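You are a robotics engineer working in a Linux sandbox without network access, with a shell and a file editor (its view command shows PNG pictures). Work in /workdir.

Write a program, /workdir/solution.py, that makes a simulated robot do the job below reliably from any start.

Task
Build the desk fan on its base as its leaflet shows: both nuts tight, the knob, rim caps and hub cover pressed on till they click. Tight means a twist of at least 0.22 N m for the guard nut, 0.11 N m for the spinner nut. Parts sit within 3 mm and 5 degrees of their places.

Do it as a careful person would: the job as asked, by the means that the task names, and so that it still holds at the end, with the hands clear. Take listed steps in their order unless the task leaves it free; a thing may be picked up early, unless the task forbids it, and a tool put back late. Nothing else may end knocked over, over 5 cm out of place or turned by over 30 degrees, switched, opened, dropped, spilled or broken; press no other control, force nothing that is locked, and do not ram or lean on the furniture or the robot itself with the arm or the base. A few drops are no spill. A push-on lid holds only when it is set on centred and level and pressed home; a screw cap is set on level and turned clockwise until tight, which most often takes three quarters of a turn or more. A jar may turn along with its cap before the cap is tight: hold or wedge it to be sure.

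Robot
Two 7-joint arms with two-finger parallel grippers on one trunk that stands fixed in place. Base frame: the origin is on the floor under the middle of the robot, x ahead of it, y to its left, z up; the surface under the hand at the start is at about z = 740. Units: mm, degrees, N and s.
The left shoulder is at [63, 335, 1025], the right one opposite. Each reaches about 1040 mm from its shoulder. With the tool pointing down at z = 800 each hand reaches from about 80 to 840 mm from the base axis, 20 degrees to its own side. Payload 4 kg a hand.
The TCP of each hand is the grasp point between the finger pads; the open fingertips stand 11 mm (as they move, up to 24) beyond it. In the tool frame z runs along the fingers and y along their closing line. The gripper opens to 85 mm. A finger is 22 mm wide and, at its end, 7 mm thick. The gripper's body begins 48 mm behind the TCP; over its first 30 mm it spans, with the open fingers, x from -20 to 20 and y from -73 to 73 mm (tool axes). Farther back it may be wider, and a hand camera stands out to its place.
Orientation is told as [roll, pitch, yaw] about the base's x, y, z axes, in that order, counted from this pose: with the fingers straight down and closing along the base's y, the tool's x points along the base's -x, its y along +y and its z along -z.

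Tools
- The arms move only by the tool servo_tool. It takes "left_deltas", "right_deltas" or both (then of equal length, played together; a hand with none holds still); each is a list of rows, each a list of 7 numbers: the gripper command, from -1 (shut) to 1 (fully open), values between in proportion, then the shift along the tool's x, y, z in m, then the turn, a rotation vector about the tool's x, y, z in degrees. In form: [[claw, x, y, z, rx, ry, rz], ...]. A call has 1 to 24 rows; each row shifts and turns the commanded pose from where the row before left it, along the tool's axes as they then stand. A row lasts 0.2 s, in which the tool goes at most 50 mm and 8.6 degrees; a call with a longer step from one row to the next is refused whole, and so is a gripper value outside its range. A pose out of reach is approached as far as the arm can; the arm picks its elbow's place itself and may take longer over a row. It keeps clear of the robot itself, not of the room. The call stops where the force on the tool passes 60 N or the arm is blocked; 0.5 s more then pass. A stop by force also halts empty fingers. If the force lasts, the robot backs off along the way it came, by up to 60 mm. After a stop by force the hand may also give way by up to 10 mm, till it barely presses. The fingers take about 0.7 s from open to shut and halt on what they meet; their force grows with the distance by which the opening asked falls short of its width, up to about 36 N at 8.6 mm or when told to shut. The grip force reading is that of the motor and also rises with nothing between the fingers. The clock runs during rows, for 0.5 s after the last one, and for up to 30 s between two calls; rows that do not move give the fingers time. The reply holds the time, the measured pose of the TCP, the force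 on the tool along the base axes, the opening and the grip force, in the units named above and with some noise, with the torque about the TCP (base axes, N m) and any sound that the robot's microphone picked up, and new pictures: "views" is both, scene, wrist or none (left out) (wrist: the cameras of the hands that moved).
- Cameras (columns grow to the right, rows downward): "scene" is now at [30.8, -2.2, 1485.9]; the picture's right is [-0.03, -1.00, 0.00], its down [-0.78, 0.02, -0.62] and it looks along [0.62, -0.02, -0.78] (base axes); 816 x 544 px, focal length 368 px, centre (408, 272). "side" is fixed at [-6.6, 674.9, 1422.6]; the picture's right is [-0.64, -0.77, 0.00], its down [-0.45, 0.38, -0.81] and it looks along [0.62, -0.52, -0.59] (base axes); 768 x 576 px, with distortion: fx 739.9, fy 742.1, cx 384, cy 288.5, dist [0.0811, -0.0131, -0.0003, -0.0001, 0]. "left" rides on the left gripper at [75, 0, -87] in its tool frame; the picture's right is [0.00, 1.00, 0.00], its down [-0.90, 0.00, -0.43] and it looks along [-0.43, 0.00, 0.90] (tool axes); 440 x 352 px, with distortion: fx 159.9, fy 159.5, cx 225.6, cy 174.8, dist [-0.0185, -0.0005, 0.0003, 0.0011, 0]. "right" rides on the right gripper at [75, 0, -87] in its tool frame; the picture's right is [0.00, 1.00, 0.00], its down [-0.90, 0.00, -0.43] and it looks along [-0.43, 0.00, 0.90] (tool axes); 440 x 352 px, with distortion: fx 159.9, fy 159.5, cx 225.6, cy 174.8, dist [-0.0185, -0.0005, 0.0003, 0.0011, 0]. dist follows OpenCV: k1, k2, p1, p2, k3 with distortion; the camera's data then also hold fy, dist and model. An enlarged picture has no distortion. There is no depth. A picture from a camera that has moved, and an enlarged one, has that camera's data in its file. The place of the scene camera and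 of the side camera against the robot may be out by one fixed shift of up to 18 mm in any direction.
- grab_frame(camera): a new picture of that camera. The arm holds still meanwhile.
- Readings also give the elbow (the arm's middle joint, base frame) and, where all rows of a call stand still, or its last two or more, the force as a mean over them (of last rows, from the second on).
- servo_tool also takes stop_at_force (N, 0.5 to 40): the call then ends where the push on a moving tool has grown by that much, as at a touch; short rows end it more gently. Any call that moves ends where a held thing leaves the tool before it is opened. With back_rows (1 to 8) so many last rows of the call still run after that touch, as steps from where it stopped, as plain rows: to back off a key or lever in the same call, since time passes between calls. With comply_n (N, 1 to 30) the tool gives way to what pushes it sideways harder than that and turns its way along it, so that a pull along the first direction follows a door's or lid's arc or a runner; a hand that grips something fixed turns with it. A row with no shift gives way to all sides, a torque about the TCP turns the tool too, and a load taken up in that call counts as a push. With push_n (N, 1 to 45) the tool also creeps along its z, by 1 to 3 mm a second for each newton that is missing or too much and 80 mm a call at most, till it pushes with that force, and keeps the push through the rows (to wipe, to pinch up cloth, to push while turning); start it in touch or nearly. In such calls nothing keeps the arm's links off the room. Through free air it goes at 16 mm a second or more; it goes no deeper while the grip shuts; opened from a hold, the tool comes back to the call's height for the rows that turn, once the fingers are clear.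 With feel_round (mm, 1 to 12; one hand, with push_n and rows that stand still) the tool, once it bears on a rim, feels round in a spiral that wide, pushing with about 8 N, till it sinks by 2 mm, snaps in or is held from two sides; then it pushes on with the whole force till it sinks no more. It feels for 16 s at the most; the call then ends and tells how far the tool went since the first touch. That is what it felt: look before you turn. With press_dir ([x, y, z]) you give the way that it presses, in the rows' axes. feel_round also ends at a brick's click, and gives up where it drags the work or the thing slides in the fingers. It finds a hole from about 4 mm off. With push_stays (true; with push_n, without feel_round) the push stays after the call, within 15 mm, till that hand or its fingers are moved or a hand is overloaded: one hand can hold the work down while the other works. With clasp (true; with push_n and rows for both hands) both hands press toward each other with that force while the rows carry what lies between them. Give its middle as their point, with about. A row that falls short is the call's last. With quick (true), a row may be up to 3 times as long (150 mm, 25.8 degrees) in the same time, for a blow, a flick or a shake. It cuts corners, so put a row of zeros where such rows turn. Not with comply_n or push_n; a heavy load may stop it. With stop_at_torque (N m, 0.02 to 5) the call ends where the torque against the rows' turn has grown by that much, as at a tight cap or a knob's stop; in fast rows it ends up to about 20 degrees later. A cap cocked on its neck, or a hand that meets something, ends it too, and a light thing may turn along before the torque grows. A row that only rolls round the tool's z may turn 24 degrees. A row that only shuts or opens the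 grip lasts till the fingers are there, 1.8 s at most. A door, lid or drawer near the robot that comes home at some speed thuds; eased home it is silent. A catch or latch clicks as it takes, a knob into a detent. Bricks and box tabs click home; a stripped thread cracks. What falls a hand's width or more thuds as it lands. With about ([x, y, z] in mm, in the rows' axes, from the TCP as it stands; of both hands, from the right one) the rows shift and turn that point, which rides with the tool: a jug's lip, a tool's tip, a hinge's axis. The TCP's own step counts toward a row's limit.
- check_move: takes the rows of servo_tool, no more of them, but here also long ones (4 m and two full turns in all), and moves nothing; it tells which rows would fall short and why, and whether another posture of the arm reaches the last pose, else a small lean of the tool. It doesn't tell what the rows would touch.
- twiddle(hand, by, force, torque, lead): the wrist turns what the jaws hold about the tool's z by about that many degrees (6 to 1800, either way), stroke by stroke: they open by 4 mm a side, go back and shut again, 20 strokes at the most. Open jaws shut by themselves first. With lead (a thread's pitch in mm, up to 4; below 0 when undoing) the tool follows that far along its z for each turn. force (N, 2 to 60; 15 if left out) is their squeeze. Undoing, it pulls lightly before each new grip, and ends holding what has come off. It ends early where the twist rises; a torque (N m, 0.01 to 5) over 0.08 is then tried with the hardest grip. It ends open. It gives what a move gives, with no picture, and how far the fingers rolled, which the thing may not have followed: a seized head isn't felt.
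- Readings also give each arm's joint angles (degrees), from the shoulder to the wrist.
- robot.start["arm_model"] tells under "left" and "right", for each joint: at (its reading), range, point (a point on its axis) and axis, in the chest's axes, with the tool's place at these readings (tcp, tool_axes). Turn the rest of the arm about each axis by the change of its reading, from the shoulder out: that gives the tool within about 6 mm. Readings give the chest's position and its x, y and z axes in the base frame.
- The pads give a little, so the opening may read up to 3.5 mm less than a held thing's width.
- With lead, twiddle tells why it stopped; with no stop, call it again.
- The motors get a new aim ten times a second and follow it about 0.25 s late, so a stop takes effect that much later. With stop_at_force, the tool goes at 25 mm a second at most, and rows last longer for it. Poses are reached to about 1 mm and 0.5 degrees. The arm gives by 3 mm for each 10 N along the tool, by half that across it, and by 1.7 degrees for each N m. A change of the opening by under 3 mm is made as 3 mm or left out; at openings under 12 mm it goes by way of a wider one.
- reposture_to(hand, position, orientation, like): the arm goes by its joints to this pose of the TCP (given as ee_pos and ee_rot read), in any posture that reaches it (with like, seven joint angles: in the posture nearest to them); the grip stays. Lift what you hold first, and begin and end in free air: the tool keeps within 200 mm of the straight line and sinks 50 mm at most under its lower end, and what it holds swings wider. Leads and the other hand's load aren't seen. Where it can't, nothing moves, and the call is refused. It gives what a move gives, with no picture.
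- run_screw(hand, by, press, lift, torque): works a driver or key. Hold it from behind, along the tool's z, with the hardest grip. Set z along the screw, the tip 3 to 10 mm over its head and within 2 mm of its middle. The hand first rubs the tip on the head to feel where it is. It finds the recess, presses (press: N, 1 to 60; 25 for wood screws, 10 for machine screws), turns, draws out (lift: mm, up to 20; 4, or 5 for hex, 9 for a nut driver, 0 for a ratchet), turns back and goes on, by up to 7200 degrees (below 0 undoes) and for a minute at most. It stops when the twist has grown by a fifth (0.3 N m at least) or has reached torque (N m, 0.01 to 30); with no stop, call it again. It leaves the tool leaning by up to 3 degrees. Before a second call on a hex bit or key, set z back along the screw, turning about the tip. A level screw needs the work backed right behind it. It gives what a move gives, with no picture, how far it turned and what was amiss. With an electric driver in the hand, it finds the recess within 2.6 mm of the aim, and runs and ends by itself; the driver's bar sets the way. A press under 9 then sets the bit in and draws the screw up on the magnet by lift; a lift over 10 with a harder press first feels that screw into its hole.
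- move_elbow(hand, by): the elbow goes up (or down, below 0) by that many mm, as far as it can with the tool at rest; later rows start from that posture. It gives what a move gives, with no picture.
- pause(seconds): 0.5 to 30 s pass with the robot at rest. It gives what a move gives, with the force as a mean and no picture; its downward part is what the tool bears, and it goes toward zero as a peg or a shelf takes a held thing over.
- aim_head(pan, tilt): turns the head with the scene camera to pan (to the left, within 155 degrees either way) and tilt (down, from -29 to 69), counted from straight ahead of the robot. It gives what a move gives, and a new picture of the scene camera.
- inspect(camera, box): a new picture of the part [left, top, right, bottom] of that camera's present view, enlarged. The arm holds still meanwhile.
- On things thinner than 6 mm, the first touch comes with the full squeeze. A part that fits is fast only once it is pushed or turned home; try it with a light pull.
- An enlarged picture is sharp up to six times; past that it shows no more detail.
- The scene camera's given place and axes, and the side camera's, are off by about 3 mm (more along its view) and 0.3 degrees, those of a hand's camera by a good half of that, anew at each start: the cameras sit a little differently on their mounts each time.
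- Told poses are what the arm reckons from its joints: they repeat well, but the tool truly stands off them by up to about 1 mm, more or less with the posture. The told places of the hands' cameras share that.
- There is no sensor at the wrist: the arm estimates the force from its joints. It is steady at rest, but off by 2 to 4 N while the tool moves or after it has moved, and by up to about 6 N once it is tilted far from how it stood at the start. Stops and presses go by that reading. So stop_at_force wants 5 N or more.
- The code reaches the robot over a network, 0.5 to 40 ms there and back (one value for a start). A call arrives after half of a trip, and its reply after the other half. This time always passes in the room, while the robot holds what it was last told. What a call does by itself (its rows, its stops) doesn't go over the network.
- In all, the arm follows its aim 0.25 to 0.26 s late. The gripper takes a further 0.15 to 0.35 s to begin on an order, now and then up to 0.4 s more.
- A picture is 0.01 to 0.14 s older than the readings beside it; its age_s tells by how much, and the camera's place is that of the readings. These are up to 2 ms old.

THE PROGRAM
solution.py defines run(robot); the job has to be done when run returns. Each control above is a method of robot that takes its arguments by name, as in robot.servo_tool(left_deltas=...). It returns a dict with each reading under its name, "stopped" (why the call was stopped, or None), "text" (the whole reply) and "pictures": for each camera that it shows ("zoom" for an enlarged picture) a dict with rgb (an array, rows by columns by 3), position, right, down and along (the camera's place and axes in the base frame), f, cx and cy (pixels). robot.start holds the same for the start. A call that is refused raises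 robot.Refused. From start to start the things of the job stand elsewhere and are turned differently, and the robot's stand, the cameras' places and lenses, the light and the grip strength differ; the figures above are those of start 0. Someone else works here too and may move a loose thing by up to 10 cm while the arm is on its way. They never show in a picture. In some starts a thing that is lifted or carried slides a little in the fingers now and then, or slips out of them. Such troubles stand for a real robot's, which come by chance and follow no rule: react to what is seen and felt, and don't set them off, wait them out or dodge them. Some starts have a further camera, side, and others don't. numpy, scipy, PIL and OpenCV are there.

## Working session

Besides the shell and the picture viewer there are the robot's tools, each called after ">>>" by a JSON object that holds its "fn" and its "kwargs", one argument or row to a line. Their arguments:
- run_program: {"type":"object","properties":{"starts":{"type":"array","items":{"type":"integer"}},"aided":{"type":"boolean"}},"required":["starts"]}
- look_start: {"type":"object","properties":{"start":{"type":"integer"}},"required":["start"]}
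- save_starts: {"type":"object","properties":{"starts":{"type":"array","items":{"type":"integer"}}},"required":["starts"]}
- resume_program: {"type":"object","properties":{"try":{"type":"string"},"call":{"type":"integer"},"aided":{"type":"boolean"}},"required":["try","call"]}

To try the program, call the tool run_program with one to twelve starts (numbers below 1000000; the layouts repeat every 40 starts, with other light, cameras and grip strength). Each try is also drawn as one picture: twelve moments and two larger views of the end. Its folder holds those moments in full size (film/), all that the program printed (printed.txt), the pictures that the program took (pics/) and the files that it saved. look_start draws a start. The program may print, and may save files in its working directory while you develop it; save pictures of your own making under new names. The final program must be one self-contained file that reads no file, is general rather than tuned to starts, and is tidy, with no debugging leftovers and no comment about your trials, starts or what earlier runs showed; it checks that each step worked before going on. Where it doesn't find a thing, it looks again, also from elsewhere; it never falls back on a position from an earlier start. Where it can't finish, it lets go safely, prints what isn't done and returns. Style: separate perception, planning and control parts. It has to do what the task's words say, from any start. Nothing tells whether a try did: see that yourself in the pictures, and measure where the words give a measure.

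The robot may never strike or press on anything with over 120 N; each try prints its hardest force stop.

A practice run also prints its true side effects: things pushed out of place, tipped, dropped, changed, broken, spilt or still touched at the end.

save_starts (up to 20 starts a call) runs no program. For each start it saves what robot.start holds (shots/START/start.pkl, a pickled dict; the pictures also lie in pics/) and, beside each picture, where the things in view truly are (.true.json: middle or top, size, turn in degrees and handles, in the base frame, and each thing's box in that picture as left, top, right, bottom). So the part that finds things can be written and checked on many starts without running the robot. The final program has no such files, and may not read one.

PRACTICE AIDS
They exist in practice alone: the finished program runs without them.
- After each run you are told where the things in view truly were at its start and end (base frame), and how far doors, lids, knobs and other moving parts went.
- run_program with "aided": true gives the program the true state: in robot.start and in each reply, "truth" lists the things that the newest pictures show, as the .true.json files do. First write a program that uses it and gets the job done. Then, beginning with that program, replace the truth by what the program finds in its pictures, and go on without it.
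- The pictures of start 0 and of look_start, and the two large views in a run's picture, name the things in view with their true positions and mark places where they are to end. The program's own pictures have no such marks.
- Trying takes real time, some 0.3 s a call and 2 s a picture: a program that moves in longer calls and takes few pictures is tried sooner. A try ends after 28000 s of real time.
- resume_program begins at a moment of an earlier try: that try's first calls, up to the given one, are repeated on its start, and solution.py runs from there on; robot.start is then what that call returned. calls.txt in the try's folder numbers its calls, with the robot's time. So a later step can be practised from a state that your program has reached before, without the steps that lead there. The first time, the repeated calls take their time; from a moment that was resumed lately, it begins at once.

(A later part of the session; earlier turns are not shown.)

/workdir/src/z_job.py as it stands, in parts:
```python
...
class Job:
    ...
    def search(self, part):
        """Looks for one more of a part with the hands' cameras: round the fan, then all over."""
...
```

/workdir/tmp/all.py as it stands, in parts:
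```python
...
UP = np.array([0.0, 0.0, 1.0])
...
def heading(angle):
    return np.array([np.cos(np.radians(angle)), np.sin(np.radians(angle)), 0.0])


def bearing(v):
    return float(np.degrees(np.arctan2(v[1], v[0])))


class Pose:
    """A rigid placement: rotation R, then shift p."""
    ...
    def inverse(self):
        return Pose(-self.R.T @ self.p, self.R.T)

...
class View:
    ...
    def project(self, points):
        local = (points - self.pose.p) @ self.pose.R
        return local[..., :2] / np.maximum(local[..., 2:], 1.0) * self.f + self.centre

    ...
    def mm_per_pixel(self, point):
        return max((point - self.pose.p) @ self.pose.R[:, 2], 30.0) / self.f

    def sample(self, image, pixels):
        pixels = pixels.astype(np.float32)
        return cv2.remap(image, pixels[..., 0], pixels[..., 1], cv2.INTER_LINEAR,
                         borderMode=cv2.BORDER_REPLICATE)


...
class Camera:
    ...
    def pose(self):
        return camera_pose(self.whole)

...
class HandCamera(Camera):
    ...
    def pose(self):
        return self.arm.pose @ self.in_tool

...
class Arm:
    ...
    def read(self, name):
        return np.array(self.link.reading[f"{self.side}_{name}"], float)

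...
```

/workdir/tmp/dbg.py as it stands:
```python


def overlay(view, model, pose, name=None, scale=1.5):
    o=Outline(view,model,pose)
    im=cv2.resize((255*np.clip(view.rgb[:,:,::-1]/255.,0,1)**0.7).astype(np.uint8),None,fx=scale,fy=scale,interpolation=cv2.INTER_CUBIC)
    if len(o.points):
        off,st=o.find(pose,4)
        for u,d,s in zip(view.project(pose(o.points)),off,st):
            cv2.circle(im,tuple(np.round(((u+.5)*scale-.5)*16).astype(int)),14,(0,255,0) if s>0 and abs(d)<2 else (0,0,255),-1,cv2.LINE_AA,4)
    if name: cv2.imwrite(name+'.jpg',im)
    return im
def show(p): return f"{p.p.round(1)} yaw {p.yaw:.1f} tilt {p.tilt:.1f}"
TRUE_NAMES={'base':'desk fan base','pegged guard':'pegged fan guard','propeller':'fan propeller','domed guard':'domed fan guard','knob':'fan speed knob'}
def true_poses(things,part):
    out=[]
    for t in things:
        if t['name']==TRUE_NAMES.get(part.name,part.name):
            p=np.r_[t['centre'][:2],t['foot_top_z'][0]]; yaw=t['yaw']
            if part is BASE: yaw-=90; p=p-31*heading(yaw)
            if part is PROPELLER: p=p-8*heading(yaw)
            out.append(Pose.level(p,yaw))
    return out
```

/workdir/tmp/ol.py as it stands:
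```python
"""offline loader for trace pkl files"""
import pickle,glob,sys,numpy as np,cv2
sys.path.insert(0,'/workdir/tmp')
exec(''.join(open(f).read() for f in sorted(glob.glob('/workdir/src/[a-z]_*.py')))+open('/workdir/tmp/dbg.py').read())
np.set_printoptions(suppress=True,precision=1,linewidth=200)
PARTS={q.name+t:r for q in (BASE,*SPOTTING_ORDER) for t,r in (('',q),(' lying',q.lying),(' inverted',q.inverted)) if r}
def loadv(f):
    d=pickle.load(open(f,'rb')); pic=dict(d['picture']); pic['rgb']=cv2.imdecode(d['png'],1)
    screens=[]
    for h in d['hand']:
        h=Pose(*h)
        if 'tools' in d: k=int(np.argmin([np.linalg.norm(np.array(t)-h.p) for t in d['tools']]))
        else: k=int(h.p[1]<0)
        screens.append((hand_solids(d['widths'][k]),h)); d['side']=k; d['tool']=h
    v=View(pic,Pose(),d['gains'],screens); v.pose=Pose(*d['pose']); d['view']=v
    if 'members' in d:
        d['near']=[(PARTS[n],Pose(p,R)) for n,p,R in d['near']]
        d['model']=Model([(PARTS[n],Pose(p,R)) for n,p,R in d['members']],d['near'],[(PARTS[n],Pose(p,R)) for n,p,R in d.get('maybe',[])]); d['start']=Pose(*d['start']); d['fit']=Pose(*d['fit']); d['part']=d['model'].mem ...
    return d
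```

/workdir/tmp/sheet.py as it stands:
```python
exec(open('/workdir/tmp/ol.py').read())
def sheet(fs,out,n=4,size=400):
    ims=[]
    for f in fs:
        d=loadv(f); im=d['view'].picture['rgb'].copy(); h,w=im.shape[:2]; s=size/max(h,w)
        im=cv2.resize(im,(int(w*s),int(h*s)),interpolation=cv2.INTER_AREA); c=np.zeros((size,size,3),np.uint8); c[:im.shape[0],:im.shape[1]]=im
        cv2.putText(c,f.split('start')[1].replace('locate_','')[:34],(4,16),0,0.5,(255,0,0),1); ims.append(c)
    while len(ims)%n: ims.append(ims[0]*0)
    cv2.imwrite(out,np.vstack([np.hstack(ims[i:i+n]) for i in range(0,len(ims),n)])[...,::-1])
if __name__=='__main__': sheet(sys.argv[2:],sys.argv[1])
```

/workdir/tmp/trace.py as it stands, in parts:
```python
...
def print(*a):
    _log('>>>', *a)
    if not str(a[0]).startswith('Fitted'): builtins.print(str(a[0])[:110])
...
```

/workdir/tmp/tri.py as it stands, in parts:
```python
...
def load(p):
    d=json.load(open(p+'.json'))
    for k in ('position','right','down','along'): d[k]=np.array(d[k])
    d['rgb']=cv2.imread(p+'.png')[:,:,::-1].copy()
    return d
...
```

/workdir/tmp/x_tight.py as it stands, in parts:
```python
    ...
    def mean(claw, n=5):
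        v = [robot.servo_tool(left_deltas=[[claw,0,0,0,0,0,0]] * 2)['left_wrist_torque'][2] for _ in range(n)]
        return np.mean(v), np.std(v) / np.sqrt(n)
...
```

```bash
cd /workdir; cat src/g_plan.py; sed -n 150,235p src/e_survey.py
```

```text
# ============================================================================
# Planning: the leaflet's steps, what stands where, and how the hands take things
# ============================================================================

REST_Z, TRAVEL_Z, HOVER_Z = 1090.0, 985.0, 840.0
MEETING_POINT = np.array([480.0, 0.0, REST_Z])   # where one hand gives a part to the other
STAND_OFF = Pose(-UP * 110)                      # in the tool frame, from a grip under the guard
HEADROOM = 60.0                                  # the guard hangs higher than this over the table
FINGER_ROOM = 11.0
FLATTEST_LEAN = 70.0
CRAMPED = 300.0                                  # the wrist keeps this far from the shoulder
CROWDED = 20.0                                   # the cost of a hand that touches something


class Step:
    """One part onto its host. Heights are those of the part's foot over the table: where it
    meets the fan, where it has surely entered, where it comes to rest, and where it is once
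    pressed or screwed home."""

    def __init__(self, part, host, mouth, sunk, rest, home=None, at=(0, 0, 0), torque=None):
        self.part, self.host, self.at, self.torque = part, host, np.array(at, float), torque
        self.mouth, self.sunk, self.rest, self.home = mouth, sunk, rest, home or rest
        self.clicks = home is not None and torque is None


LEAFLET = [
    Step(KNOB, BASE, 40, 35, 29, home=28.3, at=SPINDLE),
    Step(REAR_GUARD, BASE, 157, 102, 100.2),
    Step(GUARD_NUT, BASE, 157, 113.5, 110, home=104.2, torque=0.45),
    Step(PROPELLER, BASE, 157, 131, 121),
    Step(SPINNER, BASE, 157, 154.9, 153, home=147, torque=0.22),
    Step(DOME, REAR_GUARD, 163, 146, 136.2),
    *[Step(RIM_CAP, REAR_GUARD, 152, 147.5, 143, home=142.2, at=heading(a) * PEG_CIRCLE)
      for a in PEG_ANGLES],
    Step(HUB_COVER, DOME, 183, 177, 171.3, home=170.3),
]


class Thing:
    """A part and where it is."""

    def __init__(self, part, pose):
        self.part, self.pose = part, pose


class World:
    """The table, the loose things on it, and the fan with the parts that it has so far."""

    def __init__(self):
        self.table, self.fan = None, None
        self.built, self.loose = [(BASE, Pose())], []
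        self.mirages = []                        # where a closer look did not find a part
        self.misses = []                         # the grips that did not get their part

    def fan_parts(self):
        return [(part, self.fan @ local) for part, local in self.built]

    def plate(self, margin):
        """Points on the table round the base's plate."""
        corners = [np.r_[corner, 0] + heading(a) * (30 + margin)
                   for corner in PLATE_CORNERS for a in range(0, 360, 30)]
        sides = [(x, side * (61.5 + margin), 0) for x in (0, 31, 62) for side in (1, -1)]
        return self.fan(corners + sides)

    def fan_bounds(self, margin):
        """Points round the fan, to frame a picture."""
        return np.concatenate([self.plate(margin), self.fan([[0, 0, BASE.height + margin]]),
                               *(part.bounds(pose, margin) for part, pose in self.fan_parts()[1:])])

    def parts(self, but=None):
        return self.fan_parts() + [(t.part, t.pose) for t in self.loose if t is not but]

    def loose_ones(self, part):
        return [thing for thing in self.loose if thing.part.upright is part]

    def missed(self, tool):
        """How often a grip like this one did not get its part."""
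        return sum(np.linalg.norm(tool.p - miss.p) < 40 and tool.R[:, 0] @ miss.R[:, 0] > 0.95
                   for miss in self.misses)

    def stands_level(self, thing):
        part, pose = thing.part, thing.pose
        return not (part.fallen or pose.tilt > 3 or pose.p[2] > RIM_Z
                    or self.table.on_edge(part, pose.p))

    def is_wedged(self, thing):
        """A plug that stands level across a tray's rim is caught on it."""
        part, pose = thing.part, thing.pose
        return bool(part.socket) and pose.tilt < 3 and self.table.on_edge(part, pose.p)

    def is_sheltered(self, thing):
        """Whether a small part lies under the guard, where no hand gets at it from above."""
        off = thing.pose.p - self.fan.p
        return (any(part is REAR_GUARD for part, _ in self.built) and not thing.part.is_big
                and off[2] < HEADROOM and np.linalg.norm(off[:2]) < 85 + thing.part.radius)

    def seat(self, step, height):
        """The pose of a step's part, at this height over the table."""
        host = self.fan @ next(local for part, local in self.built if part is step.host)
        return Pose.level(np.r_[host(step.at)[:2], TABLE_Z + height], host.yaw + bearing(step.at))

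    def heights(self, points, parts, headroom=np.inf):
        """The top of whatever stands at these points, unless it hangs that far over them."""
        heights = self.table.height(points)
        for part, pose in parts:
            near = np.linalg.norm(points[:, :2] - pose.p[:2], axis=1) < part.radius + 5
            near &= pose.p[2] - points[:, 2] < headroom
            if near.any():
                eye = pose.p + 1e5 * UP
                rays = unit(points[near] - eye)
                tops = eye[2] + first_hit(eye, rays, [(part.cover, pose)])[0] * rays[:, 2]
                heights[near] = np.maximum(heights[near], tops)
        return heights

    def height_map(self, headroom=np.inf):
        points = plan_points(TABLE_Z)
        return self.heights(points.reshape(-1, 3), self.parts(), headroom).reshape(points.shape[:2])

    def relief(self, part, headroom=np.inf):
        """The heights at which a part would lie on the known ones, by cell of the plan."""
        heights = ndimage.grey_opening(self.height_map(headroom), 5)
        heights = np.where((RIM_Z < heights) & (heights < CLUTTER_Z), heights, 0)
        return ndimage.grey_dilation(heights, int(1.4 * part.radius / CELL) if part.is_big else 1)


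def hand_hull(width, margin):
    """Points under each piece of a hand that opens round something so wide, in the tool frame."""
    tip, half = fingertip(width), width / 2
    back = half + FINGER_ROOM / 2
    sheets = [(-38, 38, -38, 38, -75), (58, 102, -20, 20, -75), (30, 78, -47, 47, -138),
              (-46, 46, -46, 46, -170), (-50, 50, -50, 50, -240), (-60, 60, -60, 60, -310),
              (-20, 20, -back - 42, back + 42, tip - 52)]
    for reach, thick, z in ((11, 7, tip), (14, 15, tip - 18), (15, 27, tip - 34)):
        sheets += [(-reach, reach, half + margin, back + thick, z),
                   (-reach, reach, -back - thick, -half - margin, z)]
    return np.array([[(x, y, z + (0.5 if z == tip else margin))
                      for x in np.linspace(x0 - margin, x1 + margin, 7)
                      for y in np.linspace(y0 - margin, y1 + margin, 7)]
                     for x0, x1, y0, y1, z in sheets])


def crowding(world, parts, tools, width, headroom=np.inf):
    """For each tool pose, a cost that grows as the hand comes near other things."""
    costs = np.zeros(len(tools))
    for margin, weight in ((0, CROWDED), (3, 4), (9, 1)):
        hull = hand_hull(width, margin)
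        points = np.array([tool(hull) for tool in tools])
        hits = (world.heights(points.reshape(-1, 3), parts, headroom).reshape(points.shape[:3])
                > points[..., 2])
        costs += weight * (hits.any(2) + 2 * hits.mean(2)).sum(1)
    return costs


class Reach:
    """Where an arm can put its tool, from the robot's model of it."""

    def __init__(self, model, chest):
        joints = np.array(model["point"])
        self.shoulder = chest + joints[1]
        self.length = np.linalg.norm(joints[[3, 5]] - joints[[1, 3]], axis=1).sum() - 19
        self.hand = np.linalg.norm(model["tcp"] - joints[5])

    def outward(self, point):
        return unit((point - self.shoulder) * [1, 1, 0])

    def distance(self, point):
        return float(np.linalg.norm((point - self.shoulder)[:2]))

    def shortfall(self, tool):
        """How much nearer to the shoulder the wrist would have to be."""
        wrist = tool([0, 0, -self.hand])
        level = np.sqrt(max(self.length ** 2 - (wrist - self.shoulder)[2] ** 2, 0))
        return max(self.distance(wrist) - level, 0.0)

    def awkwardness(self, tool):
        """How far the wrist is out of reach, or too near to the shoulder."""
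        nearness = np.linalg.norm(tool([0, 0, -self.hand]) - self.shoulder)
        return self.shortfall(tool) + max(CRAMPED - nearness, 0)

    def intrusion(self, tool):
        """How far the wrist comes too near to the trunk, or across to the other arm's side."""
        x, y, _ = tool([0, 0, -self.hand])
        return max(180 - x, 0) + max(-y * np.sign(self.shoulder[1]) - 100, 0)

    def drawn_in(self, tool):
        return tool.shifted(-self.outward(tool.p) * self.shortfall(tool))

    def over(self, point, z, roll=0.0, yaw=None):
        """Fingers down over a point, at a yaw or this far from the middle of the wrist's range."""
        yaw = bearing(self.outward(point)) + 180 + roll if yaw is None else yaw
        return self.drawn_in(tool_pose([*point[:2], z], yaw))

    def above(self, tool, z):
        """The pose at another height. A hand that lies almost level points down there."""
        if tool.tilt < 190 - FLATTEST_LEAN:
            return self.over(tool.p, z, yaw=yaw_and_tilt(tool)[0])
        return self.drawn_in(Pose([*tool.p[:2], z], tool.R))

    def elbow_up(self, point):
        """Roughly the first six joints' angles with the elbow on top and the tool over a point."""
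        return [-bearing(self.outward(point)), 15.0, 0.0, 90.0, 0.0, 75.0]

    def leant(self, tool, pivot):
        """The pose, with the wrist leant toward the shoulder about a pivot till it is in reach.

        Where that serves, it leans about the closing line, which then stays level.
        """
        axis, closing = np.cross(self.outward(tool.p), UP), tool.R[:, 1]
        if abs(closing @ axis) > 0.6:
            axis = closing * np.sign(closing @ axis)
        for angle in np.arange(0, 30.1, 1.0):
            swing = turn(axis * angle)
            leant = Pose(pivot + swing @ (tool.p - pivot) + UP * 0.2 * angle, swing @ tool.R)
            if not self.shortfall(leant):
                break
        return leant

    def strain(self, tool):
        """A cost for a pose out of reach, or near the end of the last joint's range."""
        roll = abs(wrap(bearing(tool.R[:, 0]) - bearing(self.outward(tool.p))))
        return 5 * self.awkwardness(tool) + roll / 120 + max(roll - 135, 0) ** 2 / 40


def _best_grip(world, reach, thing, styles):
    """Of the grips in these styles, as (offset, lean), the best and its cost.

    Fingers may come to rest on a tray's rim. They stay above one that they would close on.
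    """
    part, pose = thing.part, thing.pose
    holds = part.holds or [Pose.level((0, 0, 0), yaw) for yaw in range(0, 360, 10)]
    gaps = [(0, side * (part.width / 2 + out), fingertip(part.width))
            for side in (1, -1) for out in (0, 2, 4, 6)]
    onto_rim = UP * np.clip(RIM_Z + 1.5 - pose.p[2] - part.tips, 0, part.spare)
    tools, raised, costs = [], [], []
    for hold, (offset, lean) in itertools.product(holds, styles):
        slope = np.sin(np.radians(lean))
        higher = 11 * abs(slope) - offset * slope
        between = pose(hold.p + UP * (part.tips + higher))
        tool = tool_pose(between, pose.yaw + hold.yaw, lean)
        tool = reach.leant(tool @ Pose((offset, 0, -fingertip(part.width))), between)
        astride = (world.table.height(tool(gaps)) > tool(gaps)[:, 2]).any()
        askew = abs(tool.R[:, 1] @ pose.R[:, 2]) * max(part.width, 30)
        sag = 3 * abs(tool.R[:, 0] @ pose.R[:, 0]) * (part is BASE)
        regrip = part is part.upright.lying and (hold is not holds[0] or offset < 5)
        slight = max(abs(offset) - 6, 0) + 10 * max(higher - part.spare, 0) + 10 * astride
        raised.append(tool.shifted(onto_rim))
        tools.append(raised[-1] if astride else tool)
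        costs.append(reach.strain(tool) + 3 * askew + 40 * (1 + tool.R[2, 2]) + sag + slight
                     + 6 * regrip + 12 * world.missed(tool))
    others = [(other, at) for other, at in world.parts(but=thing)
              if other is not BASE or part is not BASE]
    costs += (0.25 * crowding(world, others, tools, part.width)
              + 0.75 * crowding(world, others, raised, part.width))
    return tools[costs.argmin()], costs.min()


def plan_grip(world, reach, thing, offset=0.0):
    """The tool pose that takes a thing best; its middle lies offset from the pads' middle.

    A fallen plug is taken so that the hand can lean far over with it. The hand also leans
    to get at a plug that stands close to something tall.
    """
    plug, leans = thing.part.upright, (-35, -20, 20, 35)
    if thing.part is plug.lying:
        styles = list(itertools.product((-10, -5.5, 0, 5.5, 10), (0, *leans)))
        return _best_grip(world, reach, thing, styles)[0]
    style = (5.5, -15) if plug.socket and thing.part.fallen else (offset, 0)
    grips = [_best_grip(world, reach, thing, [style])]
    if plug.socket and grips[0][1] > 2 * CROWDED:
        grips.append(_best_grip(world, reach, thing, [(0, lean) for lean in leans]))
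    return min(grips, key=lambda grip: grip[1])[0]


def plan_drawing_out(world, reach, thing):
    """A far-leant tool pose that reaches in under the guard for a thing, and its cost."""
    part, pose = thing.part, thing.pose
    span, tools, costs = 2 * part.radius, [], []
    for yaw, lean in itertools.product(range(0, 360, 10), (-45, 45, 58, FLATTEST_LEAN)):
        tips = (pose.p - heading(yaw) * 8 * np.sign(lean)
                + UP * (11 * abs(np.sin(np.radians(lean))) + 2))
        tool = tool_pose(tips, yaw, lean) @ Pose(-UP * fingertip(span))
        askew = abs(np.sin(np.radians(2 * (yaw - pose.yaw)))) if part.period else 0.0
        tools.append(tool)
        costs.append(reach.strain(tool @ STAND_OFF) + 5 * reach.intrusion(tool @ STAND_OFF)
                     + reach.strain(tool) + 3 * askew + 12 * world.missed(tool))
    others = world.parts(but=thing)
    costs += (crowding(world, others, tools, span, headroom=3)
              + crowding(world, others, [tool @ STAND_OFF for tool in tools], span))
    return tools[costs.argmin()], costs.min()


def expected_grasp(tool, thing):
    """A thing's pose in the tool's frame, once the pads have centred and squared it."""
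    part, grasp = thing.part, tool.inverse() @ thing.pose
    axis = unit(grasp.R[:, 2] * [1, 0, 1])
    along = grasp.R[:, 0] if part.period else np.array([-1.0, 0.0, 0.0])
    across = unit(np.cross(axis, along))
    foot = grasp.p if part.holds else grasp.p * [1, 0, 1]
    return Pose(foot, np.stack([np.cross(across, axis), across, axis], 1))


def plan_placing(world, reach, part, grasp, seat, lift=25.0):
    """The turn of a seat at which a held part goes onto it best, and the cost of that."""
    seats = [seat @ Pose.level((0, 0, 0), yaw) for yaw in np.arange(0, 360, part.period or 15)]
    tools = [turned @ grasp.inverse() for turned in seats]
    costs = crowding(world, world.parts(), tools, part.width)
    costs += [reach.strain(tool.shifted(UP * lift)) + reach.distance(tool.p) / 200
              for tool in tools]
    return seat.inverse() @ seats[costs.argmin()], costs.min()


def plan_offset(world, reach, step):
    """A rim cap is held at that edge of the pads which will face the fan."""
    if step.part is not RIM_CAP:
        return 0.0
    height = step.part.tips + fingertip(step.part.width)
    seat = world.seat(step, step.rest)
    return min((4.5, -4.5), key=lambda offset: plan_placing(
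        world, reach, step.part, Pose((-offset, 0, height), FINGERS_DOWN), seat)[1])


def plan_lookout(reach, part, grasp, tool, coming_from):
    """A pose high over the seat from which the held part leaves the fan in sight."""
    high = Pose([*tool.p[:2], TRAVEL_Z], tool.R)
    if not part.is_big:
        return reach.drawn_in(high)
    sides = (np.sign(grasp.p[1]),) if part.holds else (1, -1)
    aside = [high @ Pose((-30, side * (part.radius + 30), 0)) for side in sides]
    return reach.drawn_in(min(aside, key=lambda pose: np.linalg.norm(pose.p - coming_from)
                              + 10 * reach.awkwardness(pose)))


def plan_press_way(world, reach, step):
    """Down, leant against the arm's own give and toward the shaft, so the fan does not rock."""
    seat = world.seat(step, 0).p
    inward = (world.fan.p - seat) / PEG_CIRCLE * (step.part is RIM_CAP)
    return -UP - 0.1 * reach.outward(seat) + 0.1 * inward


def clear_spots(world, reach, part, near, distances):
    """Places with flat room for a part and a hand, at such distances from the shoulder.

    Those nearest to a point come first.
    """
    spots = np.array([(x, y, TABLE_Z) for x in range(280, 760, 20) for y in range(-560, 561, 20)])
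    flat = np.isin(world.height_map(), (TABLE_Z, TRAY_Z))
    room = CELL * ndimage.distance_transform_edt(flat)[plan_cells(spots)] - part.radius
    away = np.array([reach.distance(spot) for spot in spots])
    costs = (50 * np.clip(5 - room, 0, None) + 15 * np.clip(35 - room, 0, None)
             + 10 * np.abs(away - np.clip(away, *distances))
             + 10 * np.clip(210 - np.linalg.norm(spots - world.fan.p, axis=1), 0, None)
             + np.linalg.norm((spots - near)[:, :2], axis=1))
    return [np.r_[spot[:2], world.table.ground(spot)] for spot in spots[np.argsort(costs)[:60]]]


def plan_righting(world, reach, part, grasp, near):
    """A tool pose that sets a fallen plug down a quarter turn nearer to upright, and the thing
    that it is then. None where the grasp or the room does not allow that."""
    plug = part.upright
    stance, top = (plug, -grasp.R[:, 0]) if part is plug.lying else (plug.lying, -grasp.R[:, 2])
    lean = np.degrees(np.arctan2(top[0], -top[2])) % 360 - 90 * stance.fallen
    if lean > FLATTEST_LEAN + 26 or abs(top[1]) > 0.5:
        return None
    from_middle = Pose(-grasp(UP * part.height / 2))
    spots = [Pose.level(spot, bearing(reach.outward(spot)) + 180)
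             for spot in clear_spots(world, reach, part, near, (540, 680))]
    tools = [tool_pose(spot(UP * stance.height / 2), spot.yaw, min(lean, FLATTEST_LEAN))
             @ from_middle for spot in spots]
    costs = crowding(world, world.parts(), [tool.shifted(UP * 6) for tool in tools], part.width)
    best = np.argmin(costs + np.arange(len(costs)) / 10)
    return (tools[best], Thing(stance, spots[best])) if costs[best] < 2 * CROWDED else None


def plan_setting_down(world, reach, part, grasp, near):
    """A tool pose that sets a held part down in the clear, and the thing that it is then."""
    righting = part.fallen and not part.is_big and plan_righting(world, reach, part, grasp, near)
    if righting:
        return righting
    point = clear_spots(world, reach, part, near, (320, 640))[0]
    across = Pose.level(point, bearing(reach.outward(point)) + 90)
    spot = across @ plan_placing(world, reach, part, grasp, across)[0]
    return spot @ grasp.inverse(), Thing(part, spot)


def plan_handover(reach, part, grasp):
    """Two level tool poses that face each other: this arm offers an inverted part, and the
    other one takes it by its top."""
    side, upright = np.sign(reach.shoulder[1]), part.upright
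    offer = tool_pose(MEETING_POINT, 90 * side, 90)
    askew = np.cross((offer @ grasp).R[:, 2], [0, side, 0])
    offer = Pose(offer.p, turn(np.degrees(askew)) @ offer.R)
    height = upright.tips + upright.spare / 2 + fingertip(upright.width)
    return offer, tool_pose((offer @ grasp @ part.flip)(UP * height), -90 * side, 90)


def plan_base_shift(world, reaches):
    """A shift over free table that brings the base well within the reach of both hands."""
    snug, roomy, wide = (world.plate(margin) for margin in (3, 8, 25))
    loose = [(thing.part, thing.pose) for thing in world.loose]
    shifts = [np.array([x, y, 0.0]) for x in range(0, -330, -10) for y in range(-100, 101, 10)]

    def cost(shift):
        shaft = world.fan.p + shift
        way = np.concatenate([snug + share * shift for share in np.linspace(0.1, 1, 10)])
        on_the_way = world.heights(way, loose)
        return (30 * ((on_the_way > TABLE_Z) & (on_the_way < CLUTTER_Z)).sum()
                + 200 * (world.heights(roomy + shift, loose) != TABLE_Z).sum()
                + 20 * (~world.table.area[plan_cells(wide + shift)]).sum()
                + sum(2 * max(reach.distance(shaft) - 580, 0) for reach in reaches)
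                + sum(2 * max(190 - np.linalg.norm((pose.p - shaft)[:2]), 0) for _, pose in loose)
                + 0.1 * np.linalg.norm(shift) + 10 * shift.any())

    return min(shifts, key=cost)


def _best_rest(world, reach, rests, work):
    """The tool pose whose shut fingertips bear best on a spot, clear of the other hand.

    rests: the choices as (spot, yaw, lean, roll, cost). work: the other hand works over this point.
    """
    tools = [tool_pose(spot, yaw, lean) @ Pose((0, 0, -fingertip(0)), turn(UP * roll))
             for spot, yaw, lean, roll, _ in rests]
    costs = crowding(world, world.parts(), [tool.shifted(UP * 14) for tool in tools], 0)
    hull = hand_hull(0, 0).reshape(-1, 3)
    for index, tool in enumerate(tools):
        off = tool(hull) - work
        swept = (np.linalg.norm(off[:, :2], axis=1) < 125) & (off[:, 2] > 0)
        costs[index] += 5 * reach.awkwardness(tool) + swept.sum() + rests[index][-1]
    return tools[costs.argmin()]


def plan_steadying(world, reach):
    """A leant pose that bears on the base's plate, under the guard."""
    side = np.sign(world.fan.inverse()(reach.shoulder)[1])
    spot = world.fan([100, side * 41, 28.2])
    rests = [(spot, world.fan.yaw + side * (90 - swing), lean, roll,
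              abs(roll) / 60 + abs(swing - 15) / 30)
             for swing in range(-15, 46, 15) for lean in (40, 50) for roll in (0, 60, -60, 90, -90)]
    return _best_rest(world, reach, rests, world.fan.p + UP * 160)


def plan_tray_hold(world, reach, thing, grip):
    """A leant pose that bears on a tray's floor, close to a thing that the other hand grips."""
    floor, middle = grown(world.table.trays, -14), np.r_[thing.pose.p[:2], TRAY_Z]
    spots = {way: middle + heading(way) * 70 for way in range(0, 360, 10)}
    rests = [(spot, way + swing, 42, roll, abs(swing) / 15 + 1000 * (not floor[plan_cells(spot)]))
             for way, spot in spots.items() for swing in (-30, 0, 30) for roll in (0, 90, -90)]
    return _best_rest(world, reach, rests, grip([35, 0, -40]))
                if 200 < min(size) and max(size) < 450:
                    trays |= _oblong(light, np.array(centre), size, angle)
        return trays

    def covers(self, other):
        """Whether this plan misses nothing of another, so that it can take its place."""
        return (self.trays.sum() > 0.93 * other.trays.sum()
                and self.area.sum() > 0.93 * other.area.sum())

    def height(self, points):
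        return self.floor[plan_cells(points)]

    def ground(self, point):
        """The height at which a thing stands here."""
        return TRAY_Z if self.trays[plan_cells(point)] else TABLE_Z

    def on_edge(self, part, point):
        """Whether a part here may lie across a tray's rim."""
        under = self.trays[plan_cells(point + [heading(a) * (part.radius - 8) * 0.9
                                               for a in range(0, 360, 20)])]
        return bool(under.any() and not under.all())


class Spotter:
    """Spots parts in one view of the table, by rings of their tones.

    With a relief (the heights of known things, by cell) it spots them on top of those things.
    With slack, a ring may be that far out of its place, as on a part that leans.
    """

    def __init__(self, view, table, relief=None, slack=0.0):
        self.view, self.table, self.cuts = view, table, {}
        self.leeway = np.ones((int(2 * slack / CELL) + 1,) * 2, np.uint8)
        self.relief = np.zeros(PLAN.shape[:2]) if relief is None else relief
        light, blue, _, shown = level_cut(view, TABLE_Z)
        self.daylight = daylight(light, bare_top(light, blue, shown & table.area))

    def tone(self, tone, z):
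        """How surely the picture shows this tone at the height z over each cell."""
        if z not in self.cuts:
            self.cuts[z] = level_cut(self.view, np.maximum(self.relief, TRAY_Z) + z)
        light, blue, green, shown = self.cuts[z]
        light, suits = light - self.daylight, shown * hue(tone, blue, green)
        if tone == WHITE:
            return suits * ramp(light, -0.05, 0.15) \
                * np.maximum(ramp(blue, -0.11, -0.07), ramp(light, 0.12, 0.25))
        return suits * ramp(light, -0.75, -0.5) if tone == AZURE else suits

    def scores(self, part):
        score = np.float32(self.table.area & (PLAN[..., 0] < 900))
        for tone, z, inner, outer, worst, best in part.marks:
            steps = CELL * np.arange(-(outer // CELL), outer // CELL + 1)
            distance = np.hypot(*np.meshgrid(steps, steps))
            ring = np.float32((distance >= inner) & (distance <= outer))
            at_best = cv2.dilate if best > worst else cv2.erode
            shown = at_best(np.float32(self.tone(tone, z)), self.leeway)
            share = cv2.filter2D(shown, -1, ring / ring.sum())
            score = score * ramp(share, worst, best) * (1 + 0.1 * np.sign(best - worst) * share)
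        return score

    def _is_new(self, part, point, known):
        """Whether no known thing hides a part at a point, or is what shows there in its tone."""
        eye, top = self.view.pose.p, point + UP * part.marks[0][1]
        sights = unit(np.r_[[top], top + _ring(1, 1)[0] * min(0.6 * part.radius, 12)] - eye)
        depths, _ = first_hit(eye, sights, [(p.cover, at) for p, at in known] + self.view.screens)
        _, tones = first_hit(eye, sights, [(p.solids, at) for p, at in known])
        clear_for = np.linalg.norm(top - eye) if self.relief.any() else np.inf
        mistaken = tones[0] == part.tone or (tones == part.tone).mean() > 0.3
        return depths[0] >= clear_for and not mistaken

    def spot(self, part, known, count, ruled_out=()):
        """Up to count places where the part seems to stand, best first, beside the known things."""
        score, found = self.scores(part), []
        if part is DOME:
            score = np.maximum(score, 0.9 * self.scores(part.inverted))
        for point in ruled_out:
            score[np.linalg.norm(PLAN - point[:2], axis=2) < 14] = 0
        for _ in range(count + 12):
            cell = np.unravel_index(score.argmax(), score.shape)
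            if score[cell] < 0.3 or len(found) == count:
                break
            point = np.r_[PLAN[cell], max(self.table.ground(PLAN[cell]), self.relief[cell])]
            if self._is_new(part, point, known):
                found.append(Pose(point))
            score[np.linalg.norm(PLAN - PLAN[cell], axis=2) < min(1.8 * part.radius, 60)] = 0
        return found
```

```bash
cd /workdir; python3 tmp/sheet.py tmp/gn.png runs/068_start104/o02{5,7,9}*.pkl runs/068_start142/o03{1,3}*.pkl runs/068_start90/*seated_guard_nut.pkl; grep "guard_nut\|DROPPED\|Trouble\|twiddle" runs/068_start90/trace.txt | head -30 | cut -c1-180; echo; grep "guard_nut\|DROPPED\|Trouble" runs/068_start93/trace.txt | head -12 | cut -c1-180; echo; for f in runs/0{40,45,46,51}_start*/trace.txt; do grep -m1 "seated_guard_nut" $f | sed 's/.*guard_nut \[[^]]* \([0-9.]*\) *\] yaw.*/\1/'; done | sort -n | tr '\n' ' '; echo;  for f in runs/0{40,45,46,51}_start*/trace.txt; do grep  "seated_guard_nut" $f | tail -1| sed 's/.*guard_nut \[[^]]* \([0-9.]*\) *\] yaw.*/\1/'; done | sort -n | tr '\n' ' '; ls runs/068_start142/pics | sed -n 1,400p | grep -n zoom | sed -n 40,70p | tr '\n' ' '
```

```text
[ 158.7 #94] >>> DROPPED pegged guard at [391. -16. 986.]
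[ 158.7 #94] >>> Trouble: the left arm was stopped: the held thing left the tool (emulated).
[ 253.5 #142]    o030_locate_loose_guard_nut [678.4 369.3 744. ] yaw -2.1 tilt 0.0 s 0.85 moved [ 0.4  1.3 -0. ] err [ 0.4  0.3 -0. ] cpu 0.0
[ 257.0 #144]    o031_locate_loose_guard_nut [678.3 369.3 744. ] yaw -0.3 tilt 0.0 s 0.96 moved [-0.1 -0.  -0. ] err [ 0.3  0.3 -0. ] cpu 0.0
[ 273.0 #151] >>> DROPPED guard nut at [396.  -3. 986.]
[ 273.0 #151] >>> Trouble: the left arm was stopped: the held thing left the tool (emulated).
[ 290.6 #164]    o037_locate_seated_guard_nut [395.7  -3.  850.2] yaw -179.9 tilt 0.0 s 0.96 moved [-0.5  0.4  6. ] err [ 0.7 -1.   0.2] cpu 0.2
[ 321.2 #180]    o041_locate_seated_guard_nut [396.3  -3.5 852.5] yaw -180.0 tilt 0.0 s 0.94 moved [-0.4  0.9  8.3] err [ 1.3 -1.5  2.5] cpu 0.1
[ 417.1 #193]    twiddle right the twist at the wrist rose to the torque asked for  | p [394.8  -2.2 870.8] F [-0.1 -1.5 -1. ] w 66.4 228.0 3
[ 428.9 #194]    twiddle right the twist at the wrist rose to the torque asked for  | p [394.   -2.2 870.9] F [-0.3 -1.1 -0.2] w 66.4 1.0 2
[ 432.6 #200]    o044_locate_seated_guard_nut [396.8  -3.1 847.5] yaw -179.9 tilt 0.0 s 0.90 moved [-0.   1.   3.3] err [ 1.8 -1.1  3.5] cpu 0.2
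[ 437.7 #202] >>> Trouble: the guard nut is stuck above its seat.
[ 467.0 #218]    o050_locate_seated_guard_nut [396.7  -2.3 849.3] yaw -179.9 tilt 0.0 s 0.73 moved [0.2 1.7 5.1] err [ 1.7 -0.3  5.3] cpu 0.2
[ 496.4 #232]    o054_locate_seated_guard_nut [396.8  -3.5 847.5] yaw -179.9 tilt 0.0 s 0.86 moved [-0.   0.8  3.3] err [ 1.8 -1.5  3.5] cpu 0.2
[ 552.5 #241]    twiddle right the twist at the wrist rose to the torque asked for  | p [396.2  -4.4 868.5] F [ 0.  -2.3 -1.1] w 66.4 1.0 2
[ 565.4 #242]    twiddle right the twist at the wrist rose to the torque asked for  | p [396.5  -4.7 869.1] F [-0.1  0.  -1.7] w 66.4 1.0 2
[ 569.2 #248]    o057_locate_seated_guard_nut [395.6  -5.3 843.8] yaw 178.9 tilt 0.0 s 0.89 moved [ 0.   1.  -0.4] err [ 0.6 -1.3 -0.2] cpu 0.2
[ 609.2 #266] >>> Trouble: the fingers did not get the propeller.
[ 808.3 #344]    twiddle left the twist at the wrist rose to the torque asked for  | p [395.4  -3.8 914. ] F [ 0.5 -1.3  1.5] w 38.7 223.0 3
[ 821.0 #345]    twiddle left the twist at the wrist rose to the torque asked for  | p [394.7  -4.3 914.6] F [ 0.  -0.6  0.1] w 38.4 2.0 2
[1014.0 #467] >>> DROPPED rim cap at [330.  62. 940.]
[1014.0 #467] >>> Trouble: the left arm was stopped: the held thing left the tool (emulated).

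[ 178.2 #109]    o022_locate_loose_guard_nut [780.  376.4 744. ] yaw -0.8 tilt 0.0 s 0.86 moved [-2.   0.4 -0. ] err [ 0.   0.4 -0. ] cpu 0.0
[ 182.7 #112]    o023_locate_loose_guard_nut [780.  376.3 744. ] yaw 0.5 tilt 0.0 s 0.95 moved [-0.  -0.1 -0. ] err [ 0.   0.3 -0. ] cpu 0.1
[ 199.1 #120] >>> DROPPED guard nut at [516.   2. 954.]
[ 199.1 #120] >>> Trouble: the left arm was stopped: the held thing left the tool (emulated).
[ 218.6 #134]    o030_locate_seated_guard_nut [516.9   1.3 850.2] yaw -9.7 tilt 0.0 s 0.90 moved [ 0.  -0.2  6. ] err [-1.1  0.3  0.2] cpu 0.2
[ 250.2 #150]    o034_locate_seated_guard_nut [516.8   1.3 850.2] yaw -9.7 tilt 0.0 s 0.94 moved [0.1 0.  6. ] err [-1.2  0.3  0.2] cpu 0.1
[ 364.7 #169]    o037_locate_seated_guard_nut [516.9   1.2 844.5] yaw -9.6 tilt 0.0 s 0.83 moved [ 0.1 -0.   0.3] err [-1.1  0.2  0.5] cpu 0.2
[ 407.2 #190] >>> DROPPED propeller at [517.   2. 942.]
[ 407.2 #190] >>> Trouble: the right arm was stopped: the held thing left the tool (emulated).
[ 754.2 #354] >>> DROPPED rim cap at [441. -55. 941.]
[ 754.2 #354] >>> Trouble: the left arm was stopped: the held thing left the tool (emulated).

     844.1 845.4 849.4 849.6 849.6 849.7 849.7 849.7 849.8 849.8 849.8 849.9 850.1 850.2 850.2 850.2 850.2 850.3 850.3 850.3 850.3 850.3 850.3 850.3 850.3 850.3 850.3 850.3 850.4 850.4 850.4 850.4 850.4 850.5 850.5 850.5 850.6 850.6 850.6 850.7 850.7 
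       844.2 844.2 844.3 844.3 844.4 844.4 844.6 844.6 844.6 844.7 844.7 844.8 844.8 844.8 844.9 844.9 844.9 845.1 845.1 845.1 845.1 845.2 845.2 845.2 845.2 845.3 845.3 845.3 845.4 845.4 845.4 845.4 845.4 845.4 845.5 845.5 845.8 845.9 846.2 50:067_zoom.png 51:072_zoom.json 52:072_zoom.png 53:074_zoom.json 54:074_zoom.png 55:083_zoom.json 56:083_zoom.png 57:085_zoom.json 58:085_zoom.png 59:086_zoom.json 60:086_zoom.png 61:106_zoom.json 62:106_zoom.png 63:108_zoom.json 64:108_zoom.png 67:120_zoom.json 68:120_zoom.png 69:121_zoom.json 70:121_zoom.png 71:123_zoom.json 72:123_zoom.png 73:125_zoom.json 74:125_zoom.png 75:129_zoom.json 76:129_zoom.png 77:131_zoom.json 78:131_zoom.png 79:139_zoom.json 80:139_zoom.png 81:140_zoom.json 82:140_zoom.png 
```

View /workdir/tmp/gn.png

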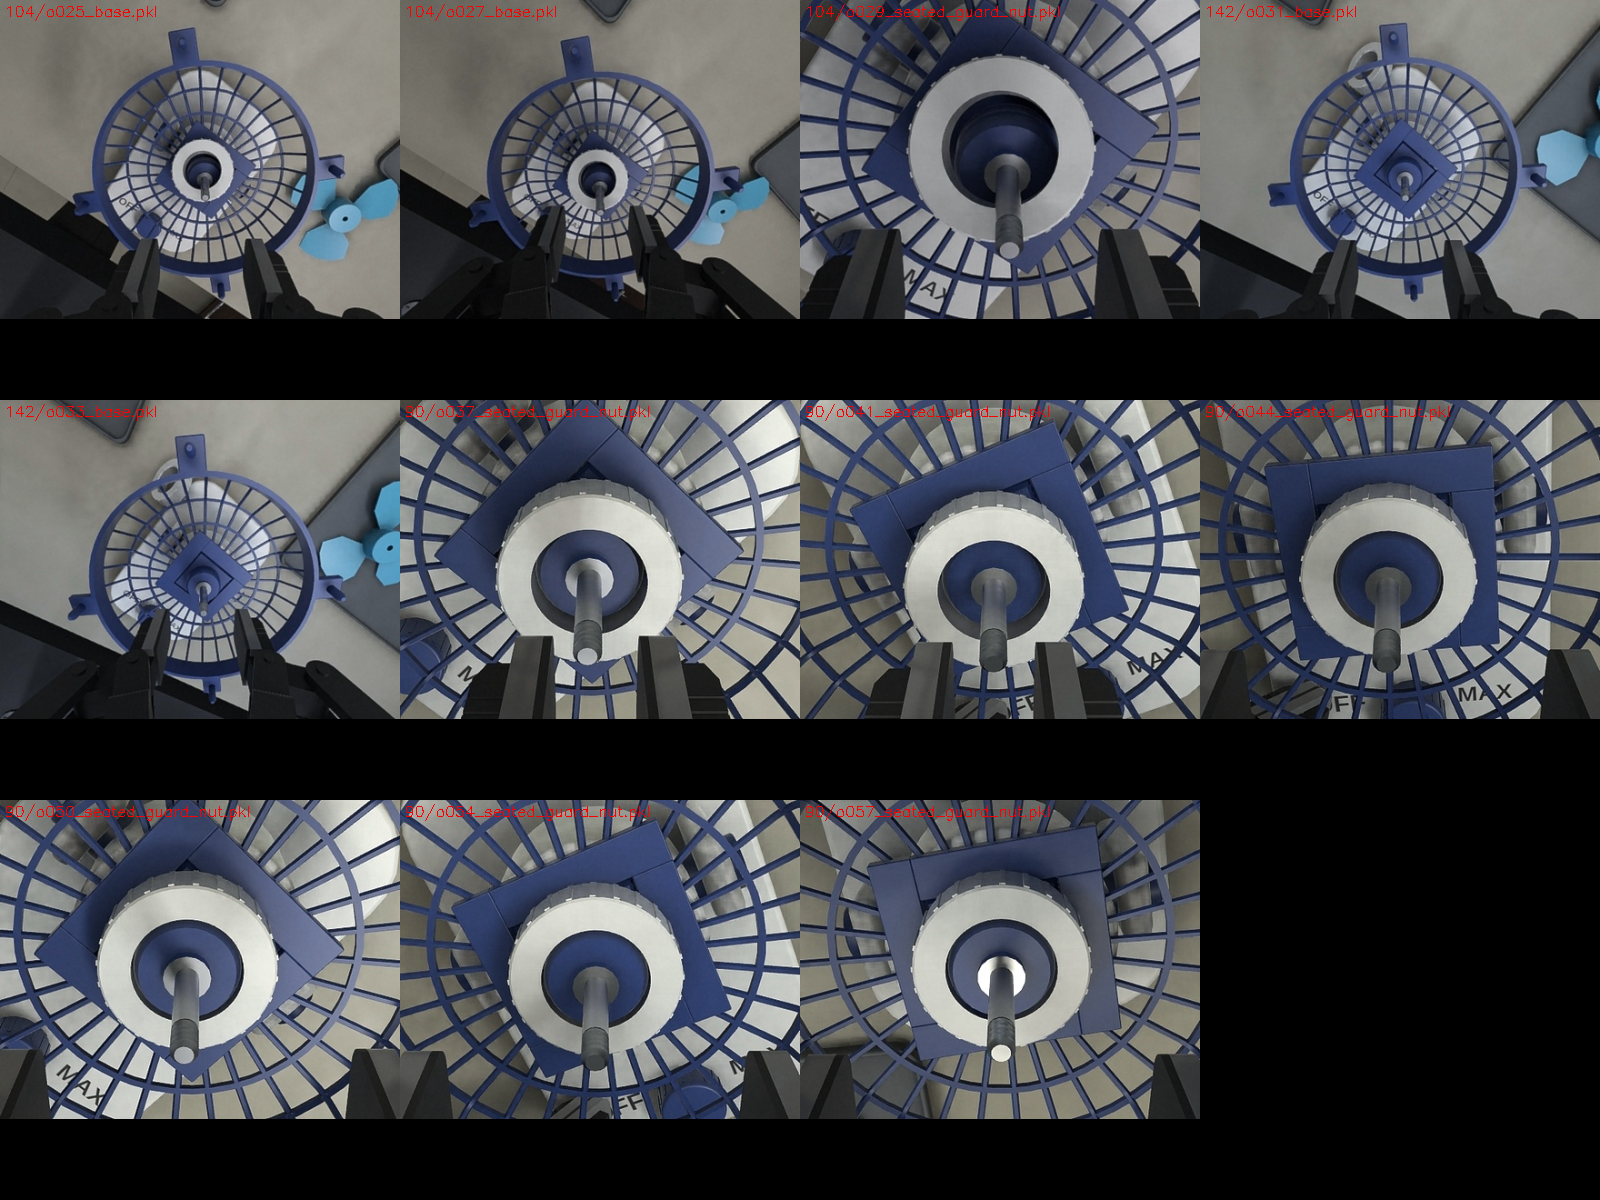

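```bash
cd /workdir; python3 - <<'E'
import glob,re,os
tot=0; ev=[]
for d in sorted(glob.glob('runs/0[2-6]*_start*')):
    n=int(d[5:8])
    f=d+'/trace.txt' if os.path.exists(d+'/trace.txt') else d+'/printed.txt'
    if not os.path.exists(f): continue
    t=open(f).read()
    if 'Fitted the knob' not in t: continue
    tot+=t.count('Fitted the')/11
    lines=t.split('\n'); fitted=0; last=''
    for i,l in enumerate(lines):
        if 'Fitted the' in l: fitted+=1
        if 'Trouble' in l and ('left the tool' in l or 'left the fingers' in l) and 'emulated' not in l:
            ctx=[x for x in lines[max(i-3,0):i] if 'left the tool' in x or 'MOVE FAILED' in x]
            m=re.search(r'\| p (\[[^]]*\])',' '.join(ctx))
            ev.append((d[5:],fitted,m.group(1) if m else ''))
names=['knob/base','guard','nut','prop','spinner','dome','cap','cap','cap','cap','hub','-']
for e in ev: print(e[0],names[e[1]],e[2])
print(len(ev),'in',round(tot),'jobs')
E
for f in runs/0{40,45,46,51}_start*/trace.txt; do l=$(grep -m1 "seated_guard_nut" $f); case "$l" in *" 844.1"*|*" 845.4"*) echo $f $l;; esac; done
```

```text
043_start123 knob/base [636.  -30.4 886.4]
043_start155 hub [ 796.5 -195.4  808.4]
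043_start155 hub [ 827.  -147.   802.7]
050_start209 guard 
050_start214 hub 
050_start214 hub 
050_start226 knob/base 
050_start226 dome 
050_start228 dome 
051_start249 cap [434.3  29.3 984.2]
051_start254 prop [ 536.1 -192.2  985.1]
051_start277 knob/base [543.6 -40.  885.1]
061_start33 guard [731.8 253.  848.4]
062_start330 knob/base 
065_start353 cap 
15 in 126 jobs
runs/045_start171/trace.txt [ 217.6 #130] o028_locate_seated_guard_nut [482.3 32.9 844.1] yaw -5.9 tilt 0.0 s 0.23 moved [-0. -0. -0.1] err [-158.7 -339.1 100.1] cpu 0.1
runs/045_start172/trace.txt [ 207.5 #125] o028_locate_seated_guard_nut [417.9 48.1 845.4] yaw 178.9 tilt 0.0 s 0.24 moved [0.2 0.3 1.2] err [-216.1 -320.9 101.4] cpu 0.1
```

```bash
cd /workdir; cat > tmp/n1.py <<'E'
exec(open('/workdir/tmp/ol.py').read())
import re,os
rows=[]
for f in sorted(glob.glob('runs/0[4-6]*_start*/o*_locate_loose_guard_nut.pkl')):
    t=os.path.dirname(f)+'/trace.txt'; key=os.path.basename(f)[:-4]
    line=[l for l in open(t) if key in l]
    if not line: continue
    try: d=loadv(f)
    except Exception as e: continue
    if d['support']<0.6: continue
    m=re.search(r'TRUETILT (\d+)',line[0]); tilt=int(m.group(1)) if m else 0
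    v=d['view']; top=d['fit']@Pose(UP*12.6)
    rs=np.arange(13,19.01,0.25); ring=np.array([heading(a) for a in range(0,360,10)])
    far=bearing(top.inverse()(v.pose.p))+180
    ring=np.array([heading(far+a) for a in range(0,360,10)])
    prof=np.array([v.sample(v.cues,v.project(top(ring*r))[None])[0,:,0] for r in rs])
    rows.append((f,tilt,v.mm_per_pixel(top.p),np.linalg.norm(v.pose.p-top.p),prof))
pickle.dump(rows,open('tmp/n1.pkl','wb'))
print(len(rows),[(r[0][5:22],r[1]) for r in rows if r[1]>5])
E
python3 tmp/n1.py; python3 - <<'E'
import pickle,numpy as np
import matplotlib; matplotlib.use('Agg'); import matplotlib.pyplot as plt
rows=pickle.load(open('/workdir/tmp/n1.pkl','rb')); rs=np.arange(13,19.01,0.25)
fig,ax=plt.subplots(2,3,figsize=(16,9))
for f,t,s,dist,p in sorted(rows,key=lambda r:r[1]):
    q=p/p[rs>=17].mean(0)
    for k,sel in enumerate((np.r_[0:5,32:36],np.r_[7:12,25:30],np.r_[14:23])):
        ax[int(dist<260),k].plot(rs,q[:,sel].mean(1),'r' if t>150 else 'k',alpha=1 if t>150 else .15)
for a,n in zip(ax[0],('far','sides','near')): a.set_title(n)
plt.savefig('/workdir/tmp/n1.png',dpi=80)
E
```

```text
198 [('068_start113/o030', 180), ('068_start113/o031', 180), ('068_start113/o040', 180), ('068_start113/o041', 180), ('068_start97/o030_', 180), ('068_start97/o031_', 180)]Traceback (most recent call last):
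  File "<stdin>", line 2, in <module>
ModuleNotFoundError: No module named 'matplotlib'
```

```bash
cd /workdir; python3 - <<'E'
import pickle,numpy as np,cv2
rows=pickle.load(open('/workdir/tmp/n1.pkl','rb')); rs=np.arange(13,19.01,0.25)
im=np.full((800,1500,3),255,np.uint8)
for f,t,s,dist,p in sorted(rows,key=lambda r:r[1]):
    q=p/p[rs>=17].mean(0)
    for k,sel in enumerate((np.r_[0:5,32:36],np.r_[7:12,25:30],np.r_[14:23])):
        y0=400*int(dist<260); pts=np.c_[k*500+(rs-13)*80,y0+390-q[:,sel].mean(1)*330].astype(np.int32)
        cv2.polylines(im,[pts],False,(0,0,255) if t>150 else (120,120,120),2 if t>150 else 1)
for k in range(3):
    for r in range(13,19): cv2.putText(im,str(r),(k*500+(r-13)*80,795),0,0.5,(0,0,0)); cv2.line(im,(k*500+(r-13)*80,0),(k*500+(r-13)*80,780),(230,230,200))
cv2.imwrite('tmp/n1.png',im)
print(np.round(sorted(r[3] for r in rows))[::12], np.round(sorted(r[2] for r in rows),2)[::12])
E
```

```text
[183. 185. 185. 186. 187. 188. 188. 189. 191. 318. 320. 322. 323. 324.
 324. 326. 328.] [0.24 0.24 0.24 0.25 0.25 0.25 0.25 0.25 0.25 0.32 0.32 0.33 0.33 0.33
 0.34 0.34 0.34]
```

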